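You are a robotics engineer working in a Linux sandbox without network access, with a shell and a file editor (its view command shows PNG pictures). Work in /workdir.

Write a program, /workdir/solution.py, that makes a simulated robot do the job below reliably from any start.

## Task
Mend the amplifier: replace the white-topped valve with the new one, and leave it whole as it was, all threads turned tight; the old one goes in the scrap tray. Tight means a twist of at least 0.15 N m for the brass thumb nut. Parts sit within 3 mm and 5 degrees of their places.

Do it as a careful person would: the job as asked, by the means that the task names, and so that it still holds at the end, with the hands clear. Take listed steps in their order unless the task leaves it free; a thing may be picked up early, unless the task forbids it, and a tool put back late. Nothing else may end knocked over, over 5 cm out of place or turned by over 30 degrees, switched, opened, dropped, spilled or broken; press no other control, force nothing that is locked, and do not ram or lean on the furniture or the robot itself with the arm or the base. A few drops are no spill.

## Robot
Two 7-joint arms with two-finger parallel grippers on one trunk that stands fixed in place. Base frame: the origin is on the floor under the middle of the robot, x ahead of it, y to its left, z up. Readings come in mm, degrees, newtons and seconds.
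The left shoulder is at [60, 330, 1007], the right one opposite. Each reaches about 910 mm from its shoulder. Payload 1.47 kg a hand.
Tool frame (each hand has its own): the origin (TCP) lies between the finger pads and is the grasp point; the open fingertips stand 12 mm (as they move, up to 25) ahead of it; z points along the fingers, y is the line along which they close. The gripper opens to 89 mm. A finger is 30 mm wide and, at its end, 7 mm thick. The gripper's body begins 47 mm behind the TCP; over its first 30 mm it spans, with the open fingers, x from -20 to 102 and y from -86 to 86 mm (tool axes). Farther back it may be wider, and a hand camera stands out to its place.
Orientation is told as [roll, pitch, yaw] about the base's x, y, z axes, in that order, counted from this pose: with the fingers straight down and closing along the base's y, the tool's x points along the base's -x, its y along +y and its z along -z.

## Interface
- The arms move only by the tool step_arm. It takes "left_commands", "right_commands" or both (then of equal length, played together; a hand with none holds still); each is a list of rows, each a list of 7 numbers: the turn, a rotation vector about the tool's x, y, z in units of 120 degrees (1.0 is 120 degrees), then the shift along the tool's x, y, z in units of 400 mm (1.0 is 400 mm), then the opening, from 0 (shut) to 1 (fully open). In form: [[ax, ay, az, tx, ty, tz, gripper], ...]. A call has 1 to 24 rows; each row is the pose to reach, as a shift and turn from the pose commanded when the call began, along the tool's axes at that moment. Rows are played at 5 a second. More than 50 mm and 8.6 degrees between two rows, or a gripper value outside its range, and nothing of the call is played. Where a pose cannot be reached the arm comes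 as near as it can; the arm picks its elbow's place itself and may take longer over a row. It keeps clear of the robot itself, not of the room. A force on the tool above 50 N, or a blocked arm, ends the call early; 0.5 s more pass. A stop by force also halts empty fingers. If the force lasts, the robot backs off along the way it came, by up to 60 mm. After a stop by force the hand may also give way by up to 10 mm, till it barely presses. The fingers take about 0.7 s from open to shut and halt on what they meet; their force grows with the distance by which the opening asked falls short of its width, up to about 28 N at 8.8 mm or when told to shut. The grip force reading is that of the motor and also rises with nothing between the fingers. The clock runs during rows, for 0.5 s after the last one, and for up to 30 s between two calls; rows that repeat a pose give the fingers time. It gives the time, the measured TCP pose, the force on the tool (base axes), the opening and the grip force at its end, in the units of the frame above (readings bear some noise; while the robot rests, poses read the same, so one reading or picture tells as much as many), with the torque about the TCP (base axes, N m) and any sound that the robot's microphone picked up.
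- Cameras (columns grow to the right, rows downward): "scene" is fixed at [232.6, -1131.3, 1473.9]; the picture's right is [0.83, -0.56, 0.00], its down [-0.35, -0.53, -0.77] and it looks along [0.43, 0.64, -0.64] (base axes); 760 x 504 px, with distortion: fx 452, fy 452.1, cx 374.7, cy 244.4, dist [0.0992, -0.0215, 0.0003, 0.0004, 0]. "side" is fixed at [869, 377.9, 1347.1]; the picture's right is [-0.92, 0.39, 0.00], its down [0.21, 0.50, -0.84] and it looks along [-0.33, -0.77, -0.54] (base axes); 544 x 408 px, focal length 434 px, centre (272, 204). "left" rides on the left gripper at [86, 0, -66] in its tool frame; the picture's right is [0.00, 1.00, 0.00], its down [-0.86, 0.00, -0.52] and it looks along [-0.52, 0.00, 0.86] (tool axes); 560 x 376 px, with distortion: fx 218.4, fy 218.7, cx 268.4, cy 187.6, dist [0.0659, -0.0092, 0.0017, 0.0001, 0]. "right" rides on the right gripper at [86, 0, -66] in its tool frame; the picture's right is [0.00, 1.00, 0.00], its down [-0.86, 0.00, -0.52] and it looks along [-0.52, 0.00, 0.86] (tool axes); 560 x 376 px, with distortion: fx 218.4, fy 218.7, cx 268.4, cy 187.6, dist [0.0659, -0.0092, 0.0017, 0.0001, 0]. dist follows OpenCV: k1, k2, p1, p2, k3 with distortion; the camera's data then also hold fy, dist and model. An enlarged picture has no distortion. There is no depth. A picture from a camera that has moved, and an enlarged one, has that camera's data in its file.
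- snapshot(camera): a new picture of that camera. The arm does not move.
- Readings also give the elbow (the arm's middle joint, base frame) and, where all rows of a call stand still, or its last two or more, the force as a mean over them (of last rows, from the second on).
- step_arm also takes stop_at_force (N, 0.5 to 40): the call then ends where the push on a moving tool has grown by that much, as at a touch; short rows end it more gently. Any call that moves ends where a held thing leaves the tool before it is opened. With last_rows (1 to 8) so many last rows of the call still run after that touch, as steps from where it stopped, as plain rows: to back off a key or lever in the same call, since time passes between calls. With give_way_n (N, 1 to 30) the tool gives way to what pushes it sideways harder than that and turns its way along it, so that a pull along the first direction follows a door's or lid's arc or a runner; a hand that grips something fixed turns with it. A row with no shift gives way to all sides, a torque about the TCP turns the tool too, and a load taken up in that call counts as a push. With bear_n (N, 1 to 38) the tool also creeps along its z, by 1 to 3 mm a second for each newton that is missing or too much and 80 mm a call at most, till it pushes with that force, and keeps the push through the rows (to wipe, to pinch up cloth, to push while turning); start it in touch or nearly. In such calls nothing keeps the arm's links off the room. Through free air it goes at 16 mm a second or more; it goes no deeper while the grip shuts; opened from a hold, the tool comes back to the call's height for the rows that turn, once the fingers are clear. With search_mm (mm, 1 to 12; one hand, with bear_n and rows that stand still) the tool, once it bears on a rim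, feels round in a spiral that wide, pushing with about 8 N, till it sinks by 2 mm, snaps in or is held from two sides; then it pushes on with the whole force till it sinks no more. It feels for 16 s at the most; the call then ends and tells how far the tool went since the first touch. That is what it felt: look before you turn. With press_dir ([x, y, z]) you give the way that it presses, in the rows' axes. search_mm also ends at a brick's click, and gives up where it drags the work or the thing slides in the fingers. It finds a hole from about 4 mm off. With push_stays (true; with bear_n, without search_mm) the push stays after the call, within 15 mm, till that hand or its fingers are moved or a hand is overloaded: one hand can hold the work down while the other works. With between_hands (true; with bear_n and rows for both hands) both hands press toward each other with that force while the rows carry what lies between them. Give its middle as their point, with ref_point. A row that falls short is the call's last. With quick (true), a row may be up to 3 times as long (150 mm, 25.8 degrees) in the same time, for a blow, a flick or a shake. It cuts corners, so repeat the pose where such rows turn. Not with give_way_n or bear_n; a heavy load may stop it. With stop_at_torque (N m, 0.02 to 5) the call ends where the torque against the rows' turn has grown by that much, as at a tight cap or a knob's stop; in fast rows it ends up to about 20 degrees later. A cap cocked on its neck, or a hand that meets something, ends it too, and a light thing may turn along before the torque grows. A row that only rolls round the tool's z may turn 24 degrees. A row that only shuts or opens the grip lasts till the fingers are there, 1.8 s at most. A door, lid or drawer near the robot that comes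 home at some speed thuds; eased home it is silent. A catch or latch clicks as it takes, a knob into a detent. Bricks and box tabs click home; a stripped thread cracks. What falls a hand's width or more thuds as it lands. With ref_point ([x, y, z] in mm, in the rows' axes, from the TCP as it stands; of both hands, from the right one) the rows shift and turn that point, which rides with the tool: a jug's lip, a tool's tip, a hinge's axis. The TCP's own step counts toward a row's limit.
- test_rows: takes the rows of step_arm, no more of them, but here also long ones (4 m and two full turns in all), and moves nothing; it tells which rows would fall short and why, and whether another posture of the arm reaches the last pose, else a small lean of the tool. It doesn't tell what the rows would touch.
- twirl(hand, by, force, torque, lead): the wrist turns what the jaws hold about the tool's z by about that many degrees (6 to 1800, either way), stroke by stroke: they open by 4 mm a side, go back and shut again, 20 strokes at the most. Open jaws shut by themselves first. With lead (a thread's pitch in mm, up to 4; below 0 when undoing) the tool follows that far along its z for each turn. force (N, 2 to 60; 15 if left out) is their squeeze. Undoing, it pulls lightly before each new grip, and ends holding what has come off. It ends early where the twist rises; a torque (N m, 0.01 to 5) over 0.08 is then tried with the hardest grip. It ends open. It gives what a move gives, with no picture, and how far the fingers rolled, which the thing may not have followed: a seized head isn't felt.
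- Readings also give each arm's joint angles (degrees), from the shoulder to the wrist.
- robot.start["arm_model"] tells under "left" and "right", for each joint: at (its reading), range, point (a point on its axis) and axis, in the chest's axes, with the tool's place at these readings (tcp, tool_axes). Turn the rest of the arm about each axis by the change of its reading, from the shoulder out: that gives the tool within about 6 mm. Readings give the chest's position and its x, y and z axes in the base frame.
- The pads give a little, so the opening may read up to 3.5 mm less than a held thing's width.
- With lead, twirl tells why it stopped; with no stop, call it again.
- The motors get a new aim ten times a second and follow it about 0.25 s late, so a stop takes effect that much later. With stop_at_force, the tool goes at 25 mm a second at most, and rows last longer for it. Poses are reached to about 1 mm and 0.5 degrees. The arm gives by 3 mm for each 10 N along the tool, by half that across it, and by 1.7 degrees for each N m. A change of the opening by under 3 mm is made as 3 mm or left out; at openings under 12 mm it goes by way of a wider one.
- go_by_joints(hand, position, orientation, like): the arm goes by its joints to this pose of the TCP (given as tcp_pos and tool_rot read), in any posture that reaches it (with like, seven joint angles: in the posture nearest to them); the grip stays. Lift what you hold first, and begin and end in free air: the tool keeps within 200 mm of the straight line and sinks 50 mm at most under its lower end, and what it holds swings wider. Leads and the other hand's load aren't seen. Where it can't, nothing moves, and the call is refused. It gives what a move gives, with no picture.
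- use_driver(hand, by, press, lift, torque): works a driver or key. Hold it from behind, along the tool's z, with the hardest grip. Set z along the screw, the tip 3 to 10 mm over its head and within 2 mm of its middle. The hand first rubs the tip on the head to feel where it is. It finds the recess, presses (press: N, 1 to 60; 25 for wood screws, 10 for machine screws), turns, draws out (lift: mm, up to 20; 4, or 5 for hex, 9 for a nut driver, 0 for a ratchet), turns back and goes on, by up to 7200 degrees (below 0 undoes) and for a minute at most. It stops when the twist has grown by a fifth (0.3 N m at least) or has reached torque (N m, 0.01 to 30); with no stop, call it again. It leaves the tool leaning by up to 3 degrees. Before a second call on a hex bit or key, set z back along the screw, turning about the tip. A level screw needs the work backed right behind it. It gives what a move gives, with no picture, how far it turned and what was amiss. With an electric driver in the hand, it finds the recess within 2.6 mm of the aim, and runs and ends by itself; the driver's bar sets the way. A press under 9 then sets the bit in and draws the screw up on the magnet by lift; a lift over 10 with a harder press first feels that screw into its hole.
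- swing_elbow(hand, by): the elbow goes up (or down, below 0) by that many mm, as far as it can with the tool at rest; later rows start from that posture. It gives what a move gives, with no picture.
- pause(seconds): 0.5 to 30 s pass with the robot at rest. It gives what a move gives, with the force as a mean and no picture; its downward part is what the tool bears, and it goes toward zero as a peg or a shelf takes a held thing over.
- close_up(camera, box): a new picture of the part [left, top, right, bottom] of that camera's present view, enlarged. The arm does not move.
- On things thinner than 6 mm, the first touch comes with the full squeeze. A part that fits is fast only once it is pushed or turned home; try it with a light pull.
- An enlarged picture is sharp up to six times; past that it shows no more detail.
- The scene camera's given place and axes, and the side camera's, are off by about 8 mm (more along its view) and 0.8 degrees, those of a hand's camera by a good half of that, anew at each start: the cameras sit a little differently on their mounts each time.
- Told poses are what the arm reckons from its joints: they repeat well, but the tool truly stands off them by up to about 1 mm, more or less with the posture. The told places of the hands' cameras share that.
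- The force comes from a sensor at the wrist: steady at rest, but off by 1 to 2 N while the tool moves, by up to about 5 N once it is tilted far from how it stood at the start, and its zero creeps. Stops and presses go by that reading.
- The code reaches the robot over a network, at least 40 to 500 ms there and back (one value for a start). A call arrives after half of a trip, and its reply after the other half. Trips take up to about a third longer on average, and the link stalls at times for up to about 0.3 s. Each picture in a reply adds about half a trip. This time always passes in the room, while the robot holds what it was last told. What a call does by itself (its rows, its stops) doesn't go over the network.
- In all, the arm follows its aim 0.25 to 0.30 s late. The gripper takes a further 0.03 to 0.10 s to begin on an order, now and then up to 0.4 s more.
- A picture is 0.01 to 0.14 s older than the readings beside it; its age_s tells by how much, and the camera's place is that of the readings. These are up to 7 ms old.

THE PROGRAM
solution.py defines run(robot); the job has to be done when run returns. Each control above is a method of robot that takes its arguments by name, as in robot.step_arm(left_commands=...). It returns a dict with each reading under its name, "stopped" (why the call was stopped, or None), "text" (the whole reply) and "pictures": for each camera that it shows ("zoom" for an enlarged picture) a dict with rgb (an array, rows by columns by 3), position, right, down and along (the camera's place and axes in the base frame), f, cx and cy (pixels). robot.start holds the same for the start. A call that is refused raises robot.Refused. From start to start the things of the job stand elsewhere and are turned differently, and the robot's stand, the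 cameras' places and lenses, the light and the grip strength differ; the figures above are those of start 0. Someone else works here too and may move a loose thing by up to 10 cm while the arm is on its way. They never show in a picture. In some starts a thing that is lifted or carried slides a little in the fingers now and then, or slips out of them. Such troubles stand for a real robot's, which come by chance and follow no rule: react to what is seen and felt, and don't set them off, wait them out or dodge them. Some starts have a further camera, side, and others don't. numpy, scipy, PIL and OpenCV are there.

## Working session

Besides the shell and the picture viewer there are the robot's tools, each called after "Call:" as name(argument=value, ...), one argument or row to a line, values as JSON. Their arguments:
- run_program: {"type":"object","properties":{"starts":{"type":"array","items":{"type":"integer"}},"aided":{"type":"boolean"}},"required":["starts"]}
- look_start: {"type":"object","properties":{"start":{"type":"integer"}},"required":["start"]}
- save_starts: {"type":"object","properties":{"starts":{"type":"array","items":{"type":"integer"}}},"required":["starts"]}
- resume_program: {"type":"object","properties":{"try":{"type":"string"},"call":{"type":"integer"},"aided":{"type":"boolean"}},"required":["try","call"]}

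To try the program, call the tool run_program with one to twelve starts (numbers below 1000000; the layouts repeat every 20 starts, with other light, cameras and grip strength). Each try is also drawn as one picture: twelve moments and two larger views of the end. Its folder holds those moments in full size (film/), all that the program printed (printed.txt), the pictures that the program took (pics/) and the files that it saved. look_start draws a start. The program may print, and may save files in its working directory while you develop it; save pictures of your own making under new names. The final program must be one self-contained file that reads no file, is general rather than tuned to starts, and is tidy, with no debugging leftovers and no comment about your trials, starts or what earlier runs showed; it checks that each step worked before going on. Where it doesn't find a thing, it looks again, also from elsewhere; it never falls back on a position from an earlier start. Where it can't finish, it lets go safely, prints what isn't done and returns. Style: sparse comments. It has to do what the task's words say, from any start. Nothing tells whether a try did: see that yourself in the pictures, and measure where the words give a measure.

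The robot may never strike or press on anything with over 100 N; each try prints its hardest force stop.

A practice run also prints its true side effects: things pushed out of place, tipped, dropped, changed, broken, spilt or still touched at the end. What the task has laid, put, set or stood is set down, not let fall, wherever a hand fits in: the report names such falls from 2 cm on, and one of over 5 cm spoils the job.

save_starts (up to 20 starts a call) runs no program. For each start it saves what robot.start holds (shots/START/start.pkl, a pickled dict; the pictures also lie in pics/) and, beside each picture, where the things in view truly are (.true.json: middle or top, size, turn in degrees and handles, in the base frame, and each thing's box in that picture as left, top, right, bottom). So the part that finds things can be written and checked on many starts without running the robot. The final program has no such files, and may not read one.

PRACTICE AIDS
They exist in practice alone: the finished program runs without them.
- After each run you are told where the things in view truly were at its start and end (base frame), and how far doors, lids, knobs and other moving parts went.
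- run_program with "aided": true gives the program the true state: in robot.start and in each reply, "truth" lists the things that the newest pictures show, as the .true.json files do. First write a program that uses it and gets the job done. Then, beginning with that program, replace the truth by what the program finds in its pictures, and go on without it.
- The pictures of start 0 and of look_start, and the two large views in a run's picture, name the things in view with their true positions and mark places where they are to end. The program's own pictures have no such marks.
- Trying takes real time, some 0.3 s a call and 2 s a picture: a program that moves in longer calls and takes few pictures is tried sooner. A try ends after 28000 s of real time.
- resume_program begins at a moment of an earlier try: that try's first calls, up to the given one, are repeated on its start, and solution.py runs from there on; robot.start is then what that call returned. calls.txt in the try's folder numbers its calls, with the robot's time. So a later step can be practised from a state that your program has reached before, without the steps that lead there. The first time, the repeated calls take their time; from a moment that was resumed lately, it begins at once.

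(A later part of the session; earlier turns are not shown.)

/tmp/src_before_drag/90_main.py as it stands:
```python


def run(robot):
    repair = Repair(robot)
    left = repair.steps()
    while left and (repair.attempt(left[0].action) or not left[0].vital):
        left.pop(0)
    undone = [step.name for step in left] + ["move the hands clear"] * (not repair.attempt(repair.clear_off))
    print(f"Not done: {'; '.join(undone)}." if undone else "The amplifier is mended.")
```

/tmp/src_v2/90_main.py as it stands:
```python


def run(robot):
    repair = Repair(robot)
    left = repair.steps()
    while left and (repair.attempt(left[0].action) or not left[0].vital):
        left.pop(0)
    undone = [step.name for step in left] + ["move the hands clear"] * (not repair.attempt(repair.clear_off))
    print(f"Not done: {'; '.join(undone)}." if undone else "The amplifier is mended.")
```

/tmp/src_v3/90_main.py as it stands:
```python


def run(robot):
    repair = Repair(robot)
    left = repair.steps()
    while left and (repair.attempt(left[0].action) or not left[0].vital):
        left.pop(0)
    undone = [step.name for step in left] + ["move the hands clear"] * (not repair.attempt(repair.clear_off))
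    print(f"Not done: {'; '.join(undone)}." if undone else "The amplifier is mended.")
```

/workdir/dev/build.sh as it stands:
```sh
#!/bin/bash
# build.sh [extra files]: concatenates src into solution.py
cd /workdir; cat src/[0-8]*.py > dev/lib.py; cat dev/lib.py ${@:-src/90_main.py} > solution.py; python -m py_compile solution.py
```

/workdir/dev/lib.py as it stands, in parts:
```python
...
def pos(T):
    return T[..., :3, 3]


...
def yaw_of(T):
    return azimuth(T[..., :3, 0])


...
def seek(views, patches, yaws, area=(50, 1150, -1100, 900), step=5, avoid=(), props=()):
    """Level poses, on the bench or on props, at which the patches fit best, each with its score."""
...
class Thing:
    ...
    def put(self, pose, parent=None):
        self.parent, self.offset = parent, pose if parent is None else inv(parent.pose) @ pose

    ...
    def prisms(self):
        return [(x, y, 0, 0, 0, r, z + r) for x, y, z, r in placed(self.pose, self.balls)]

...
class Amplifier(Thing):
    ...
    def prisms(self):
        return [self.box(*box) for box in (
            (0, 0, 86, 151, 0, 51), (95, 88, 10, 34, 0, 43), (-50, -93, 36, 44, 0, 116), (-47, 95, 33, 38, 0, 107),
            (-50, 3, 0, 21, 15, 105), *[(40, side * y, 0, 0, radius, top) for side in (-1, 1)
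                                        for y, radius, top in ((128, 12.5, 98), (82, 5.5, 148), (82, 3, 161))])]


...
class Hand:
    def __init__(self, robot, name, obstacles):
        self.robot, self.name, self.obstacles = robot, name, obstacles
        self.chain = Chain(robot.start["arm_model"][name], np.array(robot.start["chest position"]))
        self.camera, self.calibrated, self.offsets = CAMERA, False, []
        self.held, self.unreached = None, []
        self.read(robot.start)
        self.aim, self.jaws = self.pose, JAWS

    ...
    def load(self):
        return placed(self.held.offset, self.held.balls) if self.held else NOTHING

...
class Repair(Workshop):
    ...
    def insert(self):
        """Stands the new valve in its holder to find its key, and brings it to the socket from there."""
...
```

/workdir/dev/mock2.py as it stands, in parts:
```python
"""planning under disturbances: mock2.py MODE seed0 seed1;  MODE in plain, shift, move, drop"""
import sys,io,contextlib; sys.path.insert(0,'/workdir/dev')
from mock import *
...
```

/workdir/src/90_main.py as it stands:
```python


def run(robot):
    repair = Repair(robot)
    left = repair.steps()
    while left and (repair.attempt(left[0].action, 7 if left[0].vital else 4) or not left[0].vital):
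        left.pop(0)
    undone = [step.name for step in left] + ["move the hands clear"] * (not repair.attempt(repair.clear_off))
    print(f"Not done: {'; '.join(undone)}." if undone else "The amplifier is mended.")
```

```bash
cd /workdir; cat /tmp/m_plain.txt; dev/build.sh; awk 'length>120' solution.py | wc -l; python -m pyflakes solution.py 2>&1 | head; grep -n "open(\|pickle\|truth" solution.py; cp solution.py dev/solution_v3.py; rm -rf /tmp/src_v3; cp -r src /tmp/src_v3; sed -n 1,30p solution.py
```

```text
plain 10 L10 ok 338 97s unreach@cal<find<need nR90 nR78 fR0 sR0 bR0 oR20 nR8 bR0 sR0 fR0  
plain 11 L11 ok 436 65s unreach@cal<find<need nR65 fR12 sL0 bL0 oL20 nR0 nR8 bL0 sL0 fR12  
plain 12 L12 ok 360 71s unreach@cal<find<need nR65 fL0 sL0 bL10 oL20 nR0 nL24 bL10 sL0 fL0  
plain 13 L13 ok 352 79s nR110 nR65 fR0 sR0 bR0 oL30 nR0 bR0 sR0 fR0  
0
python3.13: No module named pyflakes
"""Replace the white-topped valve of a valve amplifier. Lengths are in mm, angles in degrees."""
import collections
import copy
import functools
import itertools

import cv2
import numpy as np
from scipy.spatial.transform import Rotation

X, Y, Z = np.eye(3)
BENCH = 740.0
JAWS = 88.8
NOTHING = np.zeros((0, 4))


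class Setback(Exception):
    """A step did not work."""


class Moved(Setback):
    """Something was found in another place, so a step needs a new plan."""


# ---------------------------------------------------------------- poses (4 x 4, often stacked)

def unit(v):
    return v / np.maximum(np.linalg.norm(v, axis=-1, keepdims=True), 1e-9)
```

Call:
run_program(
  starts=[84,85,86,87,88,89,90,91,92,93,94,95],
)

```text
start 84: the program ran to its end; ended at 853 s after 354 calls; force stops 0; side effects: none; picture: runs/048_start84/film.png
truly, at the start (base frame, mm): valve power amplifier middle [661.0, 7.0, 821.0], turned -92.0 degrees; retaining bar middle [621.0, 8.0, 884.0], turned -92.0 degrees; valve middle [622.0, 44.0, 840.0], turned -92.0 degrees; valve middle [576.0, -383.0, 755.0], turned -176.0 degrees; brass thumb nut middle [623.0, 90.0, 897.0], turned -92.0 degrees; brass thumb nut middle [618.0, -74.0, 897.0], turned -92.0 degrees; white-topped valve middle [620.0, -28.0, 840.0], turned -92.0 degrees; poweramp scrap top [625.0, 262.0, 744.0], turned -90.0 degrees; power amplifier presence knob middle [565.0, -108.0, 771.0], turned to 100.0 degrees (shut 0.0, open 270.0); power amplifier level knob middle [567.0, -63.0, 771.0], turned to 100.0 degrees (shut 0.0, open 270.0)
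truly, at the end (base frame, mm): valve power amplifier middle [661.0, 7.0, 821.0], turned -92.0 degrees; retaining bar middle [620.0, 8.0, 884.0], turned -92.0 degrees; valve middle [622.0, 44.0, 840.0], turned -92.0 degrees; valve middle [619.0, -28.0, 840.0], turned -91.0 degrees; brass thumb nut middle [623.0, 90.0, 897.0], turned 42.0 degrees; brass thumb nut middle [618.0, -74.0, 897.0], turned 84.0 degrees; white-topped valve middle [630.0, 260.0, 759.0], turned -82.0 degrees; poweramp scrap top [625.0, 262.0, 744.0], turned -90.0 degrees
truly, parts that move: power amplifier presence knob turns from 0 (shut) to 270 (open) degrees: 100 at the start, 100 to 100 on the way, 100 at the end; power amplifier level knob turns from 0 (shut) to 270 (open) degrees: 100 at the start, 100 to 100 on the way, 100 at the end
The amplifier is mended.

start 85: the program ran to its end; ended at 823 s after 366 calls; force stops 0; side effects: none; picture: runs/048_start85/film.png
truly, at the start (base frame, mm): valve power amplifier middle [667.0, -226.0, 821.0], turned -111.0 degrees; retaining bar middle [630.0, -211.0, 884.0], turned -111.0 degrees; valve middle [643.0, -178.0, 840.0], turned -111.0 degrees; valve middle [755.0, -505.0, 755.0], turned 176.0 degrees; brass thumb nut middle [659.0, -135.0, 897.0], turned -111.0 degrees; brass thumb nut middle [600.0, -288.0, 897.0], turned -111.0 degrees; white-topped valve middle [617.0, -245.0, 840.0], turned -111.0 degrees; poweramp scrap top [619.0, 146.0, 744.0], turned -99.0 degrees; power amplifier presence knob middle [539.0, -302.0, 771.0], turned to 100.0 degrees (shut 0.0, open 270.0); power amplifier level knob middle [555.0, -260.0, 771.0], turned to 100.0 degrees (shut 0.0, open 270.0); scrap tray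 middle [619.0, 146.0, 755.0], turned -99.0 degrees
truly, at the end (base frame, mm): valve power amplifier middle [667.0, -225.0, 821.0], turned -111.0 degrees; retaining bar middle [629.0, -212.0, 884.0], turned -112.0 degrees; valve middle [643.0, -177.0, 840.0], turned -111.0 degrees; valve middle [616.0, -245.0, 840.0], turned -110.0 degrees; brass thumb nut middle [659.0, -135.0, 897.0], turned 1.0 degrees; brass thumb nut middle [600.0, -288.0, 897.0], turned 22.0 degrees; white-topped valve middle [624.0, 137.0, 759.0], turned -121.0 degrees; poweramp scrap top [619.0, 146.0, 744.0], turned -99.0 degrees
truly, parts that move: power amplifier presence knob turns from 0 (shut) to 270 (open) degrees: 100 at the start, 100 to 100 on the way, 100 at the end; power amplifier level knob turns from 0 (shut) to 270 (open) degrees: 100 at the start, 100 to 100 on the way, 100 at the end
The amplifier is mended.

start 86: the program ran to its end; ended at 901 s after 402 calls; force stops 0; side effects: none; picture: runs/048_start86/film.png
truly, at the start (base frame, mm): valve power amplifier middle [696.0, 86.0, 821.0], turned -104.0 degrees; retaining bar middle [657.0, 96.0, 884.0], turned -104.0 degrees; valve middle [666.0, 131.0, 840.0], turned -104.0 degrees; valve middle [556.0, -220.0, 755.0], turned -54.0 degrees; brass thumb nut middle [677.0, 175.0, 897.0], turned -104.0 degrees; brass thumb nut middle [637.0, 16.0, 897.0], turned -104.0 degrees; white-topped valve middle [648.0, 61.0, 840.0], turned -104.0 degrees; poweramp scrap top [630.0, 399.0, 744.0], turned -92.0 degrees; power amplifier presence knob middle [578.0, -5.0, 771.0], turned to 100.0 degrees (shut 0.0, open 270.0); power amplifier level knob middle [589.0, 38.0, 771.0], turned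 to 100.0 degrees (shut 0.0, open 270.0)
truly, at the end (base frame, mm): valve power amplifier middle [696.0, 86.0, 821.0], turned -104.0 degrees; retaining bar middle [656.0, 95.0, 884.0], turned -104.0 degrees; valve middle [666.0, 131.0, 840.0], turned -104.0 degrees; valve middle [648.0, 61.0, 840.0], turned -104.0 degrees; brass thumb nut middle [677.0, 175.0, 897.0], turned 68.0 degrees; brass thumb nut middle [637.0, 16.0, 897.0], turned 25.0 degrees; white-topped valve middle [632.0, 398.0, 759.0], turned 49.0 degrees; poweramp scrap top [630.0, 399.0, 744.0], turned -92.0 degrees
truly, parts that move: power amplifier presence knob turns from 0 (shut) to 270 (open) degrees: 100 at the start, 100 to 100 on the way, 100 at the end; power amplifier level knob turns from 0 (shut) to 270 (open) degrees: 100 at the start, 100 to 100 on the way, 100 at the end
Setback: the new valve did not snap into its socket
The amplifier is mended.

start 87: the program ran to its end; ended at 909 s after 374 calls; force stops 0; side effects: none; picture: runs/048_start87/film.png
truly, at the start (base frame, mm): valve power amplifier middle [662.0, 187.0, 821.0], turned -76.0 degrees; retaining bar middle [623.0, 177.0, 884.0], turned -76.0 degrees; valve middle [614.0, 212.0, 840.0], turned -76.0 degrees; valve middle [565.0, -18.0, 755.0], turned 127.0 degrees; brass thumb nut middle [603.0, 257.0, 897.0], turned -76.0 degrees; brass thumb nut middle [643.0, 98.0, 897.0], turned -76.0 degrees; white-topped valve middle [632.0, 142.0, 840.0], turned -76.0 degrees; poweramp scrap top [612.0, 539.0, 744.0], turned -93.0 degrees; power amplifier presence knob middle [601.0, 51.0, 771.0], turned to 100.0 degrees (shut 0.0, open 270.0); power amplifier level knob middle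 [590.0, 95.0, 771.0], turned to 100.0 degrees (shut 0.0, open 270.0); valve holder middle [631.0, -96.0, 752.0], turned -93.0 degrees
truly, at the end (base frame, mm): valve power amplifier middle [662.0, 187.0, 821.0], turned -76.0 degrees; retaining bar middle [624.0, 177.0, 884.0], turned -76.0 degrees; valve middle [615.0, 212.0, 840.0], turned -76.0 degrees; valve middle [632.0, 142.0, 840.0], turned -76.0 degrees; brass thumb nut middle [603.0, 257.0, 897.0], turned 42.0 degrees; brass thumb nut middle [643.0, 98.0, 897.0], turned 83.0 degrees; white-topped valve middle [620.0, 540.0, 759.0], turned -116.0 degrees; poweramp scrap top [612.0, 539.0, 744.0], turned -93.0 degrees
truly, parts that move: power amplifier presence knob turns from 0 (shut) to 270 (open) degrees: 100 at the start, 100 to 100 on the way, 100 at the end; power amplifier level knob turns from 0 (shut) to 270 (open) degrees: 100 at the start, 100 to 100 on the way, 100 at the end
The amplifier is mended.

start 88: the program ran to its end; ended at 808 s after 337 calls; force stops 0; side effects: none; picture: runs/048_start88/film.png
truly, at the start (base frame, mm): valve power amplifier middle [672.0, -141.0, 821.0], turned -110.0 degrees; retaining bar middle [634.0, -127.0, 884.0], turned -110.0 degrees; valve middle [647.0, -93.0, 840.0], turned -110.0 degrees; valve middle [528.0, -462.0, 755.0], turned 44.0 degrees; brass thumb nut middle [662.0, -50.0, 897.0], turned -110.0 degrees; brass thumb nut middle [607.0, -204.0, 897.0], turned -110.0 degrees; white-topped valve middle [622.0, -161.0, 840.0], turned -110.0 degrees; poweramp scrap top [656.0, 310.0, 744.0], turned -69.0 degrees; power amplifier presence knob middle [546.0, -220.0, 771.0], turned to 100.0 degrees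 (shut 0.0, open 270.0); power amplifier level knob middle [561.0, -177.0, 771.0], turned to 100.0 degrees (shut 0.0, open 270.0)
truly, at the end (base frame, mm): valve power amplifier middle [672.0, -141.0, 821.0], turned -110.0 degrees; retaining bar middle [635.0, -127.0, 884.0], turned -110.0 degrees; valve middle [646.0, -93.0, 840.0], turned -110.0 degrees; valve middle [621.0, -161.0, 840.0], turned -110.0 degrees; brass thumb nut middle [662.0, -50.0, 897.0], turned 54.0 degrees; brass thumb nut middle [607.0, -204.0, 897.0], turned 94.0 degrees; white-topped valve middle [662.0, 317.0, 759.0], turned 134.0 degrees; poweramp scrap top [656.0, 310.0, 744.0], turned -69.0 degrees
truly, parts that move: power amplifier presence knob turns from 0 (shut) to 270 (open) degrees: 100 at the start, 100 to 100 on the way, 100 at the end; power amplifier level knob turns from 0 (shut) to 270 (open) degrees: 100 at the start, 100 to 100 on the way, 100 at the end
The amplifier is mended.

start 89: the program ran to its end; ended at 841 s after 333 calls; force stops 0; side effects: none; picture: runs/048_start89/film.png
truly, at the start (base frame, mm): valve power amplifier middle [579.0, -430.0, 821.0], turned -115.0 degrees; retaining bar middle [543.0, -413.0, 884.0], turned -115.0 degrees; valve middle [558.0, -381.0, 840.0], turned -115.0 degrees; valve middle [458.0, -657.0, 755.0], turned 140.0 degrees; brass thumb nut middle [578.0, -339.0, 897.0], turned -115.0 degrees; brass thumb nut middle [508.0, -487.0, 897.0], turned -115.0 degrees; white-topped valve middle [528.0, -446.0, 840.0], turned -115.0 degrees; poweramp scrap top [893.0, -92.0, 744.0], turned -124.0 degrees; power amplifier presence knob middle [446.0, -497.0, 771.0], turned to 100.0 degrees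 (shut 0.0, open 270.0); valve holder middle [362.0, -575.0, 752.0], turned -107.0 degrees; power amplifier level knob middle [465.0, -456.0, 771.0], turned to 100.0 degrees (shut 0.0, open 270.0); green mini plug middle [397.0, -796.0, 754.0], turned -135.0 degrees; green mini plug middle [372.0, -822.0, 754.0], turned -135.0 degrees
truly, at the end (base frame, mm): valve power amplifier middle [579.0, -430.0, 821.0], turned -115.0 degrees; retaining bar middle [542.0, -414.0, 884.0], turned -116.0 degrees; valve middle [558.0, -381.0, 840.0], turned -115.0 degrees; valve middle [527.0, -446.0, 840.0], turned -116.0 degrees; brass thumb nut middle [578.0, -339.0, 897.0], turned 46.0 degrees; brass thumb nut middle [508.0, -487.0, 897.0], turned 17.0 degrees; white-topped valve middle [897.0, -93.0, 759.0], turned 78.0 degrees; poweramp scrap top [893.0, -92.0, 744.0], turned -124.0 degrees; power amplifier presence knob middle [446.0, -497.0, 771.0], turned to 100.0 degrees (shut 0.0, open 270.0); power amplifier level knob middle [465.0, -456.0, 771.0], turned to 100.0 degrees (shut 0.0, open 270.0); valve holder middle [362.0, -575.0, 752.0], turned -107.0 degrees
truly, parts that move: power amplifier presence knob turns from 0 (shut) to 270 (open) degrees: 100 at the start, 100 to 100 on the way, 100 at the end; power amplifier level knob turns from 0 (shut) to 270 (open) degrees: 100 at the start, 100 to 100 on the way, 100 at the end
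Setback: the second nut is no longer in its place
The amplifier is mended.

start 90: the program ran to its end; ended at 755 s after 354 calls; force stops 0; side effects: none; picture: runs/048_start90/film.png
truly, at the start (base frame, mm): valve power amplifier middle [732.0, -383.0, 821.0], turned -75.0 degrees; retaining bar middle [694.0, -394.0, 884.0], turned -75.0 degrees; valve middle [684.0, -359.0, 840.0], turned -75.0 degrees; valve middle [647.0, -677.0, 761.0], turned 128.0 degrees; brass thumb nut middle [672.0, -315.0, 897.0], turned -75.0 degrees; brass thumb nut middle [715.0, -473.0, 897.0], turned -75.0 degrees; white-topped valve middle [703.0, -428.0, 840.0], turned -75.0 degrees; poweramp scrap top [647.0, 64.0, 744.0], turned -81.0 degrees; scrap tray middle [647.0, 64.0, 755.0], turned -81.0 degrees
truly, at the end (base frame, mm): valve power amplifier middle [732.0, -383.0, 821.0], turned -75.0 degrees; retaining bar middle [694.0, -394.0, 884.0], turned -74.0 degrees; valve middle [684.0, -359.0, 840.0], turned -75.0 degrees; valve middle [703.0, -429.0, 840.0], turned -74.0 degrees; brass thumb nut middle [672.0, -315.0, 897.0], turned 84.0 degrees; brass thumb nut middle [715.0, -473.0, 897.0], turned 69.0 degrees; white-topped valve middle [653.0, 61.0, 759.0], turned 58.0 degrees; poweramp scrap top [647.0, 64.0, 744.0], turned -81.0 degrees
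truly, parts that move: power amplifier level knob turns from 0 (shut) to 270 (open) degrees: 100 at the start, 100 to 100 on the way, 100 at the end; power amplifier presence knob turns from 0 (shut) to 270 (open) degrees: 100 at the start, 100 to 100 on the way, 100 at the end
The amplifier is mended.

start 91: the program ran to its end; ended at 1019 s after 465 calls; force stops 0; side effects: none; picture: runs/048_start91/film.png
truly, at the start (base frame, mm): valve power amplifier middle [678.0, 70.0, 821.0], turned -48.0 degrees; retaining bar middle [648.0, 43.0, 884.0], turned -48.0 degrees; valve middle [624.0, 70.0, 840.0], turned -48.0 degrees; valve middle [531.0, -219.0, 755.0], turned 7.0 degrees; brass thumb nut middle [594.0, 105.0, 897.0], turned -48.0 degrees; brass thumb nut middle [703.0, -18.0, 897.0], turned -48.0 degrees; white-topped valve middle [672.0, 16.0, 840.0], turned -48.0 degrees; poweramp scrap top [643.0, 463.0, 744.0], turned -61.0 degrees; scrap tray middle [643.0, 463.0, 755.0], turned -61.0 degrees
truly, at the end (base frame, mm): valve power amplifier middle [678.0, 70.0, 821.0], turned -49.0 degrees; retaining bar middle [647.0, 43.0, 884.0], turned -49.0 degrees; valve middle [624.0, 70.0, 840.0], turned -49.0 degrees; valve middle [672.0, 16.0, 840.0], turned -48.0 degrees; brass thumb nut middle [594.0, 105.0, 897.0], turned 115.0 degrees; brass thumb nut middle [702.0, -18.0, 897.0], turned -68.0 degrees; white-topped valve middle [644.0, 475.0, 759.0], turned -25.0 degrees; poweramp scrap top [643.0, 463.0, 744.0], turned -61.0 degrees
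truly, parts that move: power amplifier level knob turns from 0 (shut) to 270 (open) degrees: 100 at the start, 100 to 100 on the way, 100 at the end; power amplifier presence knob turns from 0 (shut) to 270 (open) degrees: 100 at the start, 100 to 100 on the way, 100 at the end
The amplifier is mended.

start 92: the program ran to its end; ended at 957 s after 399 calls; force stops 0; side effects: none; picture: runs/048_start92/film.png
truly, at the start (base frame, mm): valve power amplifier middle [705.0, 185.0, 821.0], turned -66.0 degrees; retaining bar middle [668.0, 169.0, 884.0], turned -66.0 degrees; valve middle [654.0, 202.0, 840.0], turned -66.0 degrees; valve middle [554.0, -137.0, 755.0], turned -6.0 degrees; brass thumb nut middle [635.0, 244.0, 897.0], turned -66.0 degrees; brass thumb nut middle [702.0, 94.0, 897.0], turned -66.0 degrees; white-topped valve middle [683.0, 136.0, 840.0], turned -66.0 degrees; poweramp scrap top [657.0, 496.0, 744.0], turned -123.0 degrees
truly, at the end (base frame, mm): valve power amplifier middle [705.0, 185.0, 821.0], turned -66.0 degrees; retaining bar middle [669.0, 169.0, 884.0], turned -66.0 degrees; valve middle [654.0, 202.0, 840.0], turned -66.0 degrees; valve middle [683.0, 136.0, 840.0], turned -67.0 degrees; brass thumb nut middle [635.0, 244.0, 897.0], turned 94.0 degrees; brass thumb nut middle [702.0, 94.0, 897.0], turned 177.0 degrees; white-topped valve middle [654.0, 492.0, 759.0], turned 17.0 degrees; poweramp scrap top [657.0, 496.0, 744.0], turned -123.0 degrees
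truly, parts that move: power amplifier level knob turns from 0 (shut) to 270 (open) degrees: 100 at the start, 100 to 100 on the way, 100 at the end; power amplifier presence knob turns from 0 (shut) to 270 (open) degrees: 100 at the start, 100 to 100 on the way, 100 at the end
The amplifier is mended.

start 93: the program ran to its end; ended at 928 s after 368 calls; force stops 0; side effects: none; picture: runs/048_start93/film.png
truly, at the start (base frame, mm): valve power amplifier middle [702.0, -179.0, 821.0], turned -90.0 degrees; retaining bar middle [662.0, -179.0, 884.0], turned -90.0 degrees; valve middle [661.0, -143.0, 840.0], turned -90.0 degrees; valve middle [792.0, -463.0, 755.0], turned 130.0 degrees; brass thumb nut middle [661.0, -97.0, 897.0], turned -90.0 degrees; brass thumb nut middle [662.0, -261.0, 897.0], turned -90.0 degrees; white-topped valve middle [662.0, -215.0, 840.0], turned -90.0 degrees; poweramp scrap top [700.0, 252.0, 744.0], turned -93.0 degrees
truly, at the end (base frame, mm): valve power amplifier middle [702.0, -179.0, 821.0], turned -90.0 degrees; retaining bar middle [662.0, -179.0, 884.0], turned -90.0 degrees; valve middle [661.0, -143.0, 840.0], turned -90.0 degrees; valve middle [661.0, -215.0, 840.0], turned -90.0 degrees; brass thumb nut middle [661.0, -97.0, 897.0], turned 103.0 degrees; brass thumb nut middle [662.0, -261.0, 897.0], turned 25.0 degrees; white-topped valve middle [701.0, 258.0, 759.0], turned 107.0 degrees; poweramp scrap top [700.0, 252.0, 744.0], turned -93.0 degrees
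truly, parts that move: power amplifier presence knob turns from 0 (shut) to 270 (open) degrees: 100 at the start, 100 to 100 on the way, 100 at the end; power amplifier level knob turns from 0 (shut) to 270 (open) degrees: 100 at the start, 100 to 100 on the way, 100 at the end
The amplifier is mended.

start 94: the program ran to its end; ended at 279 s after 118 calls; force stops 0; side effects: none; picture: runs/048_start94/film.png
truly, at the start (base frame, mm): valve power amplifier middle [664.0, 334.0, 821.0], turned -44.0 degrees; retaining bar middle [637.0, 305.0, 884.0], turned -44.0 degrees; valve middle [611.0, 330.0, 840.0], turned -44.0 degrees; valve middle [690.0, 33.0, 755.0], turned 41.0 degrees; brass thumb nut middle [578.0, 362.0, 897.0], turned -44.0 degrees; brass thumb nut middle [696.0, 248.0, 897.0], turned -44.0 degrees; white-topped valve middle [663.0, 280.0, 840.0], turned -44.0 degrees; poweramp scrap top [292.0, 564.0, 744.0], turned -41.0 degrees; scrap tray middle [292.0, 564.0, 755.0], turned -41.0 degrees
truly, at the end (base frame, mm): valve power amplifier middle [664.0, 334.0, 821.0], turned -44.0 degrees; retaining bar middle [637.0, 305.0, 884.0], turned -44.0 degrees; valve middle [611.0, 330.0, 840.0], turned -44.0 degrees; valve middle [780.0, 119.0, 800.0], turned -119.0 degrees; brass thumb nut middle [460.0, 620.0, 746.0], turned 117.0 degrees; brass thumb nut middle [696.0, 248.0, 897.0], turned -44.0 degrees; white-topped valve middle [663.0, 280.0, 840.0], turned -44.0 degrees; poweramp scrap top [292.0, 564.0, 744.0], turned -41.0 degrees; scrap tray middle [292.0, 564.0, 755.0], turned -41.0 degrees
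truly, parts that move: power amplifier level knob turns from 0 (shut) to 270 (open) degrees: 100 at the start, 100 to 100 on the way, 100 at the end; power amplifier presence knob turns from 0 (shut) to 270 (open) degrees: 100 at the start, 100 to 100 on the way, 100 at the end
Setback: no hand can turn the first nut
Setback: no hand can turn the first nut
Setback: no hand can turn the first nut
Setback: no hand can turn the first nut
Setback: no hand can turn the first nut
Setback: no hand can turn the first nut
Setback: no hand can turn the first nut
Setback: no hand can turn the first nut
Setback: no hand can turn the first nut
Setback: no hand can turn the first nut
Setback: no hand can turn the first nut
Not done: take off the bar; put the old valve in the scrap tray; have the first nut at hand; have the second nut at hand; plug in the new valve; put the bar back; tighten the second nut; tighten the nuts; see the old valve in the scrap tray.

start 95: the program ran to its end; ended at 800 s after 341 calls; force stops 0; side effects: none; picture: runs/048_start95/film.png
truly, at the start (base frame, mm): valve power amplifier middle [693.0, -189.0, 821.0], turned -58.0 degrees; retaining bar middle [659.0, -210.0, 884.0], turned -58.0 degrees; valve middle [640.0, -179.0, 840.0], turned -58.0 degrees; valve middle [644.0, -405.0, 755.0], turned -93.0 degrees; brass thumb nut middle [616.0, -140.0, 897.0], turned -58.0 degrees; brass thumb nut middle [702.0, -280.0, 897.0], turned -58.0 degrees; white-topped valve middle [677.0, -240.0, 840.0], turned -58.0 degrees; poweramp scrap top [654.0, 204.0, 744.0], turned -118.0 degrees
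truly, at the end (base frame, mm): valve power amplifier middle [693.0, -189.0, 821.0], turned -58.0 degrees; retaining bar middle [659.0, -210.0, 884.0], turned -58.0 degrees; valve middle [640.0, -179.0, 840.0], turned -58.0 degrees; valve middle [677.0, -241.0, 840.0], turned -59.0 degrees; brass thumb nut middle [616.0, -140.0, 897.0], turned 102.0 degrees; brass thumb nut middle [701.0, -280.0, 897.0], turned 112.0 degrees; white-topped valve middle [662.0, 209.0, 759.0], turned -82.0 degrees; poweramp scrap top [654.0, 204.0, 744.0], turned -118.0 degrees
truly, parts that move: power amplifier presence knob turns from 0 (shut) to 270 (open) degrees: 100 at the start, 100 to 100 on the way, 100 at the end; power amplifier level knob turns from 0 (shut) to 270 (open) degrees: 100 at the start, 100 to 100 on the way, 100 at the end
The amplifier is mended.
```

View /workdir/runs/048_start94/film.png

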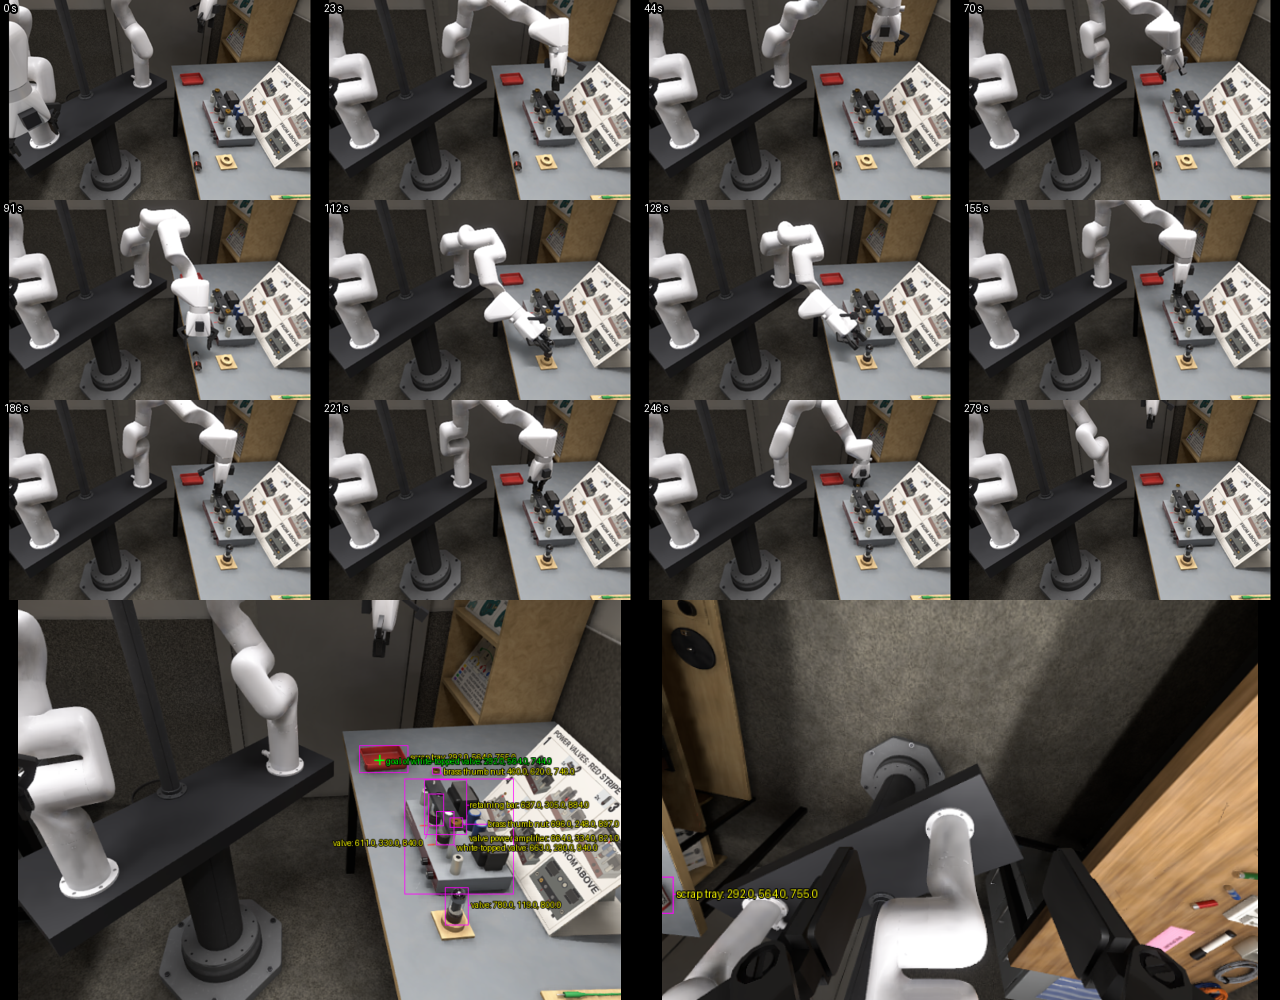

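Call:
save_starts(
  starts=[94],
)

```text
shots/94: start.pkl, pics/000_scene.true.json, pics/000_right.true.json, pics/000_left.true.json, pics/000_side.true.json
```

```bash
cd /workdir; ls runs/048_start94/pics | head -60; ls shots | tr '\n' ' '; cat src/30_view.py
```

```text
000_left.json
000_left.png
000_right.json
000_right.png
000_scene.json
000_scene.png
000_side.json
000_side.png
006_left.json
006_left.png
008_left.json
008_left.png
011_left.json
011_left.png
015_left.json
015_left.png
020_left.json
020_left.png
023_zoom.json
023_zoom.png
025_left.json
025_left.png
028_zoom.json
028_zoom.png
034_left.json
034_left.png
037_zoom.json
037_zoom.png
045_zoom.json
045_zoom.png
055_zoom.json
055_zoom.png
079_zoom.json
079_zoom.png
130_zoom.json
130_zoom.png
0 1 10 11 12 13 14 15 16 17 18 19 2 3 4 5 6 7 8 9 94 # ---------------------------------------------------------------- pictures

CAMERA = shift([86.2, 0, -65.8]) @ about(Y, -31.15) @ about(Z, 90)


def ramp(value, low, high):
    return np.clip((value - low) / (high - low), 0, 1)


def sample(image, uv):
    flat_uv = uv.reshape(-1, 2).astype(np.float32)
    padded = np.resize(flat_uv, (-(-len(flat_uv) // 1024), 1024, 2))
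    values = cv2.remap(image, padded, None, cv2.INTER_LINEAR, borderMode=cv2.BORDER_REPLICATE)
    return values.reshape(-1, *image.shape[2:])[:len(flat_uv)].reshape(uv.shape[:-1] + image.shape[2:])


def hidden(points, eye, balls):
    """Which points lie behind one of the balls."""
    rays, centres = points - eye, balls[:, :3] - eye
    along = unit(rays) @ centres.T
    return ((np.sum(centres ** 2, -1) - along ** 2 < balls[:, 3] ** 2) & (along > 0)
            & (along < np.linalg.norm(rays, axis=-1, keepdims=True))).any(-1)


class View:
    """A picture with its camera; a hand's camera is corrected by what is known of its mount."""

    def __init__(self, picture, hand=None):
        self.rgb = picture["rgb"]
        self.size = np.array(self.rgb.shape[1::-1])
        self.focal = np.array([picture["f"], picture.get("fy", picture["f"])])
        self.centre = np.array([picture["cx"], picture["cy"]])
        self.dist = picture.get("dist", np.zeros(5))
        self.told = shift(picture["position"])
        self.told[:3, :3] = Rotation.from_matrix(
            np.array([picture["right"], picture["down"], picture["along"]]).T).as_matrix()
        self.hand, self.blurred, self.blockers = hand, {}, NOTHING
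        self.clear = np.zeros(self.rgb.shape[:2], np.uint8)
        self.clear[2:-2, 2:-2] = 1
        if hand:
            hand.offsets.append(pos(hand.pose) - pos(self.told @ inv(CAMERA)))
            self.bias = np.mean(hand.offsets, 0)
            self.blockers = placed(self.tool, hand.load)
            self.hide_fingers(self.tool, hand.opening, 1 if hand.calibrated else 4)

    @property
    def tool(self):
        return shift(self.bias) @ self.told @ inv(CAMERA)

    @property
    def pose(self):
        return self.tool @ self.hand.camera if self.hand else self.told

    def pixels(self, points):
        T = self.pose
        p = (points - pos(T)) @ T[:3, :3]
        x, y = np.moveaxis(p[..., :2] / np.maximum(p[..., 2:], 1e-3), -1, 0)
        k1, k2, p1, p2, k3 = self.dist
        r = np.minimum(x * x + y * y, 3)
        bent = [x * k + 2 * p1 * x * y + p2 * (r + 2 * x * x), y * k + p1 * (r + 2 * y * y) + 2 * p2 * x * y]
        return np.clip(self.centre + self.focal * np.stack(bent, -1), -9999, 9999)

    def hide_fingers(self, tool, opening, spare=1):
        tip = tip_reach(opening)
        parts = [[(x, y, z) for x in (-40, 25) for y in (-70, 70) for z in (-47, -60)]]
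        for side in (-1, 1):
            parts.append([(x * (16 + spare), side * (opening / 2 + out), tip - depth) for x in (-1, 1) for depth, out in
                          ((-spare, -spare), (-spare, 6 + spare), (45, -spare), (45, 14 + spare))])
            parts.append([(x * 15, side * y, z) for x in (-1, 1) for y, z in
                          ((opening / 2 + 2, tip - 45), (opening / 2 + 28, tip - 48), (15, -60), (65, -60))])
        for part in parts:
            uv = self.pixels(apply(tool, part))
            cv2.fillConvexPoly(self.clear, cv2.convexHull(uv.astype(np.int32)), 0)

    def sees(self, points):
        return (sample(self.clear, self.pixels(points)) > 0) & ~hidden(points, pos(self.pose), self.blockers)

    def smooth(self, width):
        return cv2.GaussianBlur(self.rgb.astype(np.float32), (0, 0), width)

    def lifted(self, width):
        """The smoothed picture with its shadows lifted, to find edges in."""
        width = round(width, 1)
        if width not in self.blurred:
            self.blurred = {width: 18 * np.sqrt(self.smooth(width) + 4)}
        return self.blurred[width]

    def colours(self):
        """Maps of how much each pixel is of a kind, judged against the grey-blue of the bench."""
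        small = self.smooth(3)[::6, ::6].reshape(-1, 3) + 4
        small = small[small.mean(1) >= np.percentile(small.mean(1), 45)]
        blueness = small[:, 2] / small[:, 0]
        bench = np.median(small[blueness >= np.percentile(blueness, 80)], 0)
        log = np.log((self.smooth(.8) + 10) / (bench + 6))
        red, yellow, light = log[..., 0] - log[..., 1], log[..., 1] - log[..., 2], log.mean(-1)
        brass = ramp(yellow, .35, .65) * ramp(yellow - red, 0, .2)
        return {
            "red": ramp(red, .2, .45) * ramp(red - yellow, 0, .2),
            "brass": brass,
            "wood": ramp(yellow, .12, .22) * ramp(yellow, .8, .6) * ramp(red, .45, .3) * ramp(light, -.45, -.15),
            "blue": ramp(yellow, -.1, -.3),
            "dark": ramp(light, -.35, -.75) * (1 - brass),
            "paper": ramp(light, .1, .3) * ramp(abs(yellow), .22, .15),
            "bench": ramp(abs(red + yellow), .17, .09) * ramp(light, -.55, -.3) * ramp(light, .4, .25),
        }


def overhead(views, kind, x, y, z, grow=0):
    """The share of the views in which each place of a level grid is of this kind."""
    points = np.stack(np.broadcast_arrays(x, y, z), -1)
    total, count = 0, .01
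    for view in views:
        seen = view.sees(points)
        values = sample(view.colours[kind], view.pixels(points)) * seen
        total = total + cv2.dilate(values, np.ones((2 * grow + 1,) * 2)) * seen
        count = count + seen
    return (total / np.maximum(count, min(len(views), 1.5))).astype(np.float32)


def around(point, radius):
    return point[0] - radius, point[0] + radius, point[1] - radius, point[1] + radius


def seek(views, patches, yaws, area=(50, 1150, -1100, 900), step=5, avoid=(), props=()):
    """Level poses, on the bench or on props, at which the patches fit best, each with its score."""
    x, y = np.meshgrid(np.arange(area[0], area[1], step), np.arange(area[2], area[3], step), indexing="ij")
    z, scores, layers = ground(x, y, props), np.zeros((len(yaws),) + x.shape, np.float32), {}
    pad = int(max(np.linalg.norm(places[:, :2], axis=1).max() for _, places, _, _ in patches) / step) + 2
    for kind, places, weight, slack in patches:
        for place, cells in zip(places, np.swapaxes(apply(about(Z, yaws), places), 0, 1)):
            key = kind, place[2], slack
            if key not in layers:
                layers[key] = np.pad(overhead(views, kind, x, y, z + place[2], int(slack / step + .5)), pad)
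            for score, (i, j) in zip(scores, np.round(cells[:, :2] / step).astype(int) + pad):
                score += weight / len(places) * layers[key][i:i + x.shape[0], j:j + x.shape[1]]
    scores[:, ground(x, y, avoid) > BENCH] = -9
    while True:
        k, i, j = np.unravel_index(scores.argmax(), scores.shape)
        yield flat(x[i, j], y[i, j], z[i, j], yaws[k]), scores.max() / sum(max(p[2], 0) for p in patches)
        scores[:, np.hypot(x - x[i, j], y - y[i, j]) < 20] = -9
```

```bash
cd /workdir; cat > /tmp/t94.py <<'E'
import sys,pickle,json; sys.path.insert(0,'/workdir/dev')
from lib import *
np.set_printoptions(precision=1, suppress=True, linewidth=170)
class Robot:
    class Refused(Exception): pass
    start=pickle.load(open(f'shots/{sys.argv[1]}/start.pkl','rb'))
w=Repair(Robot)
avoid=[]
for thing in (w.amp, w.leaflet, w.tray, w.holder):
    T,s=next(seek(w.views, thing.patches, thing.turns, avoid=avoid)); thing.put(T); avoid += thing.prisms()
    print(thing.name,pos(T),yaw_of(T),s)
print(Robot.start['chest position'],Robot.start['chest axes'],[h.chain.shoulder for h in w.hands],[pos(h.pose) for h in w.hands])
E
python -W ignore /tmp/t94.py 94;python -W ignore /tmp/t94.py 14; grep -o '"name": "amplifier leaflet".\{0,200\}' -h shots/94/pics/*.true.json shots/14/pics/*.true.json | head -3; grep -h "wrench" runs/043_start134/trace.txt; ls -d runs/*start14 runs/*start34 runs/*start54 runs/*start114 runs/*start74 2>/dev/null
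```

```text
amplifier [680. 325. 740.] -128.0 0.7605775
leaflet [905. 445. 740.] -12.0 0.5193614
scrap tray [290. 565. 740.] 138.0 0.8380495
valve holder [785. 110. 740.] 59.99999999999999 0.79752487
[0.2, 0.1, 1007.0] [[1.0, 0.0, 0.0], [0.0, 1.0, 0.0], [0.0, 0.0, 1.0]] [array([  60.2,  330.1, 1007. ]), array([  60.2, -329.9, 1007. ])] [array([ 380.4,  515.4, 1133.5]), array([ 448.1, -429.2, 1096.6])]
amplifier [655. 325. 740.] -136.0 0.7926926
leaflet [830. 415. 740.] -132.0 0.65087855
scrap tray [300. 570. 740.] 138.0 0.8250449
valve holder [780. 110. 740.] 29.999999999999996 0.79818887
[0.0, -0.1, 1007.0] [[1.0, 0.0002, 0.0], [-0.0002, 1.0, 0.0], [0.0, 0.0, 1.0]] [array([  60. ,  329.9, 1007. ]), array([  60. , -330.1, 1007. ])] [array([ 356. ,  455.8, 1115.8]), array([ 316.1,   48.3, 1144. ])]
# wrench left lean 0 340.0 632.0 0.3s
# wrench left lean 0 352.0 644.0 0.3s
# wrench left lean 0 352.0 644.0 0.4s
# wrench left lean 0 340.0 632.0 0.4s
runs/010_start14
runs/011_start14
runs/013_start14
runs/022_start34
runs/023_start54
runs/037_start114
runs/042_start74
```

```bash
cd /workdir; sed -n 1,60p dev/mock.py; cat dev/logs.py; python - <<'E'
import pickle
L=pickle.load(open('dev/layouts.pkl','rb')); print(type(L)); print(L[14] if not isinstance(L,dict) or 14 in L else list(L)[:3])
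E
ls runs | sed 's/.*start//' | sort -n | uniq | wc -l
```

```text
"""kinematic mock: checks logic and planning, not vision"""
import sys,time,pickle,traceback; sys.path.insert(0,'/workdir/dev')
import numpy as np, lib as L; from lib import *
LAY=pickle.load(open('/workdir/dev/lay2.pkl','rb'))
def stack():
    f=sys._getframe(1); o=[]
    while f: o.append(f.f_code.co_name); f=f.f_back
    return o
class Mock:
    class Refused(Exception): pass
    def __init__(s,n):
        s.start=pickle.load(open(f'/workdir/shots/{n%20}/start.pkl','rb')); s.o={k:v for k,v in s.start.items() if k!='pictures'}; s.n=0; s.turned=0; s.hook=lambda *a:None; s.log=[]
    def put(s,h,T,q=None):
        H=s.H[h]
        if q is None:
            q,c=H.chain.solve(T[None]); q=q[0]
            if c[0]==np.inf: s.log.append('unreach@'+'<'.join(stack()[4:7]))
        s.o[h+'_tcp_pos']=pos(T).tolist(); s.o[h+'_tool_rot']=Rotation.from_matrix((T@DOWN)[:3,:3]).as_euler('xyz',degrees=True).tolist(); s.o[h+'_joint angles']=list(q); s.T[h]=T
    def go_by_joints(s,hand,position,orientation,like):
        T=shift(position); T[:3,:3]=Rotation.from_euler('xyz',orientation,degrees=True).as_matrix()@DOWN[:3,:3]; s.put(hand,T,like); s.n+=1
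        return s.reply(hand,None)
    def reply(s,h,stopped):
        return dict(s.o,stopped=s.hook(s,h,stack()) or stopped,text='heard: snap' if 'press_home' in stack() else '')
    def step_arm(s,**k):
        h='left' if 'left_commands' in k else 'right'; rows=np.array(k[h+'_commands']); st=stack(); s.n+=1; stopped=None
        d=np.diff(np.vstack([np.zeros(7),rows]),axis=0)
        assert len(rows)<=24 and np.linalg.norm(d[:,3:6],axis=1).max()*400<=50 and rows[:,6].max()<=1, st
        for a,b in zip(np.vstack([np.zeros(7),rows]),rows):
            v=rotvec(inv(turn(a[:3]*120))@turn(b[:3]*120)); assert np.linalg.norm(v)<=8.6 or (np.linalg.norm(v[:2])<.7 and abs(v[2])<=24),(v,st)
        r=rows[-1]; T=s.T[h]@shift(r[3:6]*400)@turn(r[:3]*120); s.o[h+'_wrist_torque']=[0,0,.3*('tighten' in st)]
        if 'stop_at_force' in k:
            if 'undo' in st:
                s.turned+=1
                if 'unscrew' not in st or s.turned%3: T,stopped=s.T[h],'force'
            elif 'lay' in st and k['stop_at_force']==3: T,stopped=up(16)@T,'force'
            elif 'drag' in st and k['stop_at_force']==3: T,stopped=up(6)@T,'force'
            elif 'touch' in st and k['stop_at_force']==4: T,stopped=up(7)@T,'force'
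            
        if 'stop_at_torque' in k and min(n.height for n in s.w.nuts if gap(n.pose,T)<60)<.3: stopped='torque'; T=s.T[h]@shift(rows[2,3:6]*400)@turn(rows[2,:3]*120)
        s.put(h,T)
        if r[6]>0: s.o[h+'_opening']=r[6]*JAWS
        elif 'drag' in st: s.o[h+'_opening']=0
        elif s.H[h].jaws>0: s.o[h+'_opening']=min((t for t in s.w.things if hasattr(t,'width') and t.offset is not None),key=lambda t:gap(t.pose@up(10*isinstance(t,Nut)),T@up(15))).width
        return s.reply(h,stopped)
    def picture(s,c):
        p=dict(s.start['pictures'][c]); p['rgb']=p['rgb']*0; s.n+=1
        if c in s.T:
            C=s.T[c]@CAMERA; p.update(position=pos(C),right=C[:3,0],down=C[:3,1],along=C[:3,2])
        return p
    def snapshot(s,camera): return dict(pictures={camera:s.picture(camera)})
    def close_up(s,camera,box): return dict(pictures=dict(zoom=s.picture(camera)))
real_seek,real_over=L.seek,L.overhead
def setup(n):
    R=Mock(n); w=Repair(R); R.w=w; R.H={h.name:h for h in w.hands}; R.T={h.name:h.pose for h in w.hands}; l=LAY[n%20]
    F=lambda p,d=0:flat(p[0],p[1],BENCH,p[2]+d)
    R.true={w.amp:F(l['amp'],-90),w.tray:F(l['tray'],90),w.holder:F(l['holder']),w.new:F(l['new'],-90)@w.new.resting}
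    def seek(views,patches,yaws,*a,**k):
        for t,T in R.true.items():
            if t.patches is patches: return itertools.repeat((flat(*pos(T)[:2],BENCH,azimuth(T[:3,2]) if isinstance(t,Valve) else yaw_of(T)),.9))
        return real_seek(views,patches,yaws,*a,**k)
import pickle,glob,cv2,numpy as np
def load(run,pics=True):
    d=sorted(glob.glob(f'/workdir/runs/{run}'))[0]; out=[]
    with open(d+'/log.pkl','rb') as f:
        while True:
            try: r=pickle.load(f)
            except Exception: break
            if pics:
                for p in r[3]['pictures'].values(): p['rgb']=cv2.imdecode(p['rgb'],1)
            out.append(r)
    return out
class Fake:
    def __init__(s,L): s.camera=L.CAMERA; s.pose=None; s.opening=88.8; s.offsets=[]; s.calibrated=False; s.load=L.NOTHING
def views(run,L):
    """list of (n,view,cam,kind,stack,tag,truth)"""
    H={h:Fake(L) for h in('left','right')}; out=[]; truth=None
    for n,name,k,o,st,tag in load(run):
        for h in H:
            if h+'_tcp_pos' in o:
                T=L.shift(o[h+'_tcp_pos']); T[:3,:3]=L.Rotation.from_euler('xyz',o[h+'_tool_rot'],degrees=True).as_matrix()@L.DOWN[:3,:3]; H[h].pose=T; H[h].opening=o[h+'_opening']; H[h].name=h
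        truth=o.get('truth') or truth
        for c,p in o['pictures'].items():
            cam=k.get('camera',c); v=L.View(p,H.get(cam)); v.n,v.cam,v.kind,v.stack,v.tag,v.truth=n,cam,c,st,tag,truth
            out.append(v)
    return out
def true(v,name): return [t for t in v.truth if t['name']==name]
def sheet(ims,cols,name='a'):
    h=max(i.shape[0] for i in ims); w=max(i.shape[1] for i in ims); out=np.zeros((h*-(-len(ims)//cols),w*cols,3),np.uint8)
    for i,im in enumerate(ims):
        if im.ndim==2: im=np.dstack([im]*3)
        out[i//cols*h:i//cols*h+im.shape[0],i%cols*w:i%cols*w+im.shape[1]]=np.clip(im,0,255)
    cv2.imwrite(f'/workdir/dev/{name}.png',out[...,::-1])
def draw(v,L,outline,T,k=2,crop=None):
    t=L.Trace(v,outline,T); t.match(T,.8); im=cv2.resize(v.rgb,None,fx=k,fy=k,interpolation=cv2.INTER_CUBIC); uv=(t.pixels(T)+.5)*k-.5
    for p,w,m in zip(uv,t.weight,t.misses(T)): cv2.circle(im,tuple(np.round(p*8).astype(int)),9,(0,255,0) if w>.3 and abs(m)<.6 else (255,0,255),-1,cv2.LINE_AA,3)
    if crop:
        c=np.clip((uv.min(0)+uv.max(0))/2,np.array(crop)/2,np.array(im.shape[1::-1])-np.array(crop)/2).astype(int); im=im[max(c[1]-crop[1]//2,0):c[1]+crop[1]//2,max(c[0]-crop[0]//2,0):c[0]+crop[0]//2]
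    return im

def start_views(s,L):
    import json
    d=pickle.load(open(f'/workdir/shots/{s}/start.pkl','rb')); out=[]; T={}
    for f in glob.glob(f'/workdir/shots/{s}/pics/*.true.json'):
        for t in json.load(open(f))['things']: T[(t['name'],tuple(t.get('centre',t.get('top'))))]=t
    for c,p in d['pictures'].items():
        h=None
        if c in('left','right'):
            h=Fake(L); h.pose=L.shift(d[c+'_tcp_pos']); h.pose[:3,:3]=L.Rotation.from_euler('xyz',d[c+'_tool_rot'],degrees=True).as_matrix()@L.DOWN[:3,:3]
        v=L.View(p,h); v.cam=c; v.truth=list(T.values()); out.append(v)
    return out

def full(run,L):
    """views with calibrated cameras frozen, fits and states attached"""
    H={h:Fake(L) for h in('left','right')}; out=[]; truth=None; amp=None; fits=[]
    for n,name,k,o,st,tag in load(run):
        if name=='cal': H[o['hand']].camera=o['camera']; H[o['hand']].calibrated=True; amp=o['amp']
        if name=='fit' and out: out[-1].fits.append(o)
        if name=='state': state=o
        for h in H:
            if h+'_tcp_pos' in o:
                T=L.shift(o[h+'_tcp_pos']); T[:3,:3]=L.Rotation.from_euler('xyz',o[h+'_tool_rot'],degrees=True).as_matrix()@L.DOWN[:3,:3]; H[h].pose=T; H[h].opening=o[h+'_opening']; H[h].name=h
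        truth=o.get('truth') or truth
        for c,p in o['pictures'].items():
            cam=k.get('camera',c); v=L.View(p,H.get(cam)); v.n,v.cam,v.kind,v.stack,v.tag,v.truth,v.amp,v.fits=n,cam,c,st,tag,truth,amp,[]
            v.tcp=H[cam].pose if cam in H else None
            out.append(v)
    return out
<class 'dict'>
{'nuts': [array([696., 248., 897.]), array([578., 362., 897.])], 'new': array([690.,  33., 755.]), 'new_yaw': 41.0, 'holder': array([780.,  97., 752.]), 'tray': array([292., 564., 755.]), 'sock': array([663., 280., 840.])}
140
```

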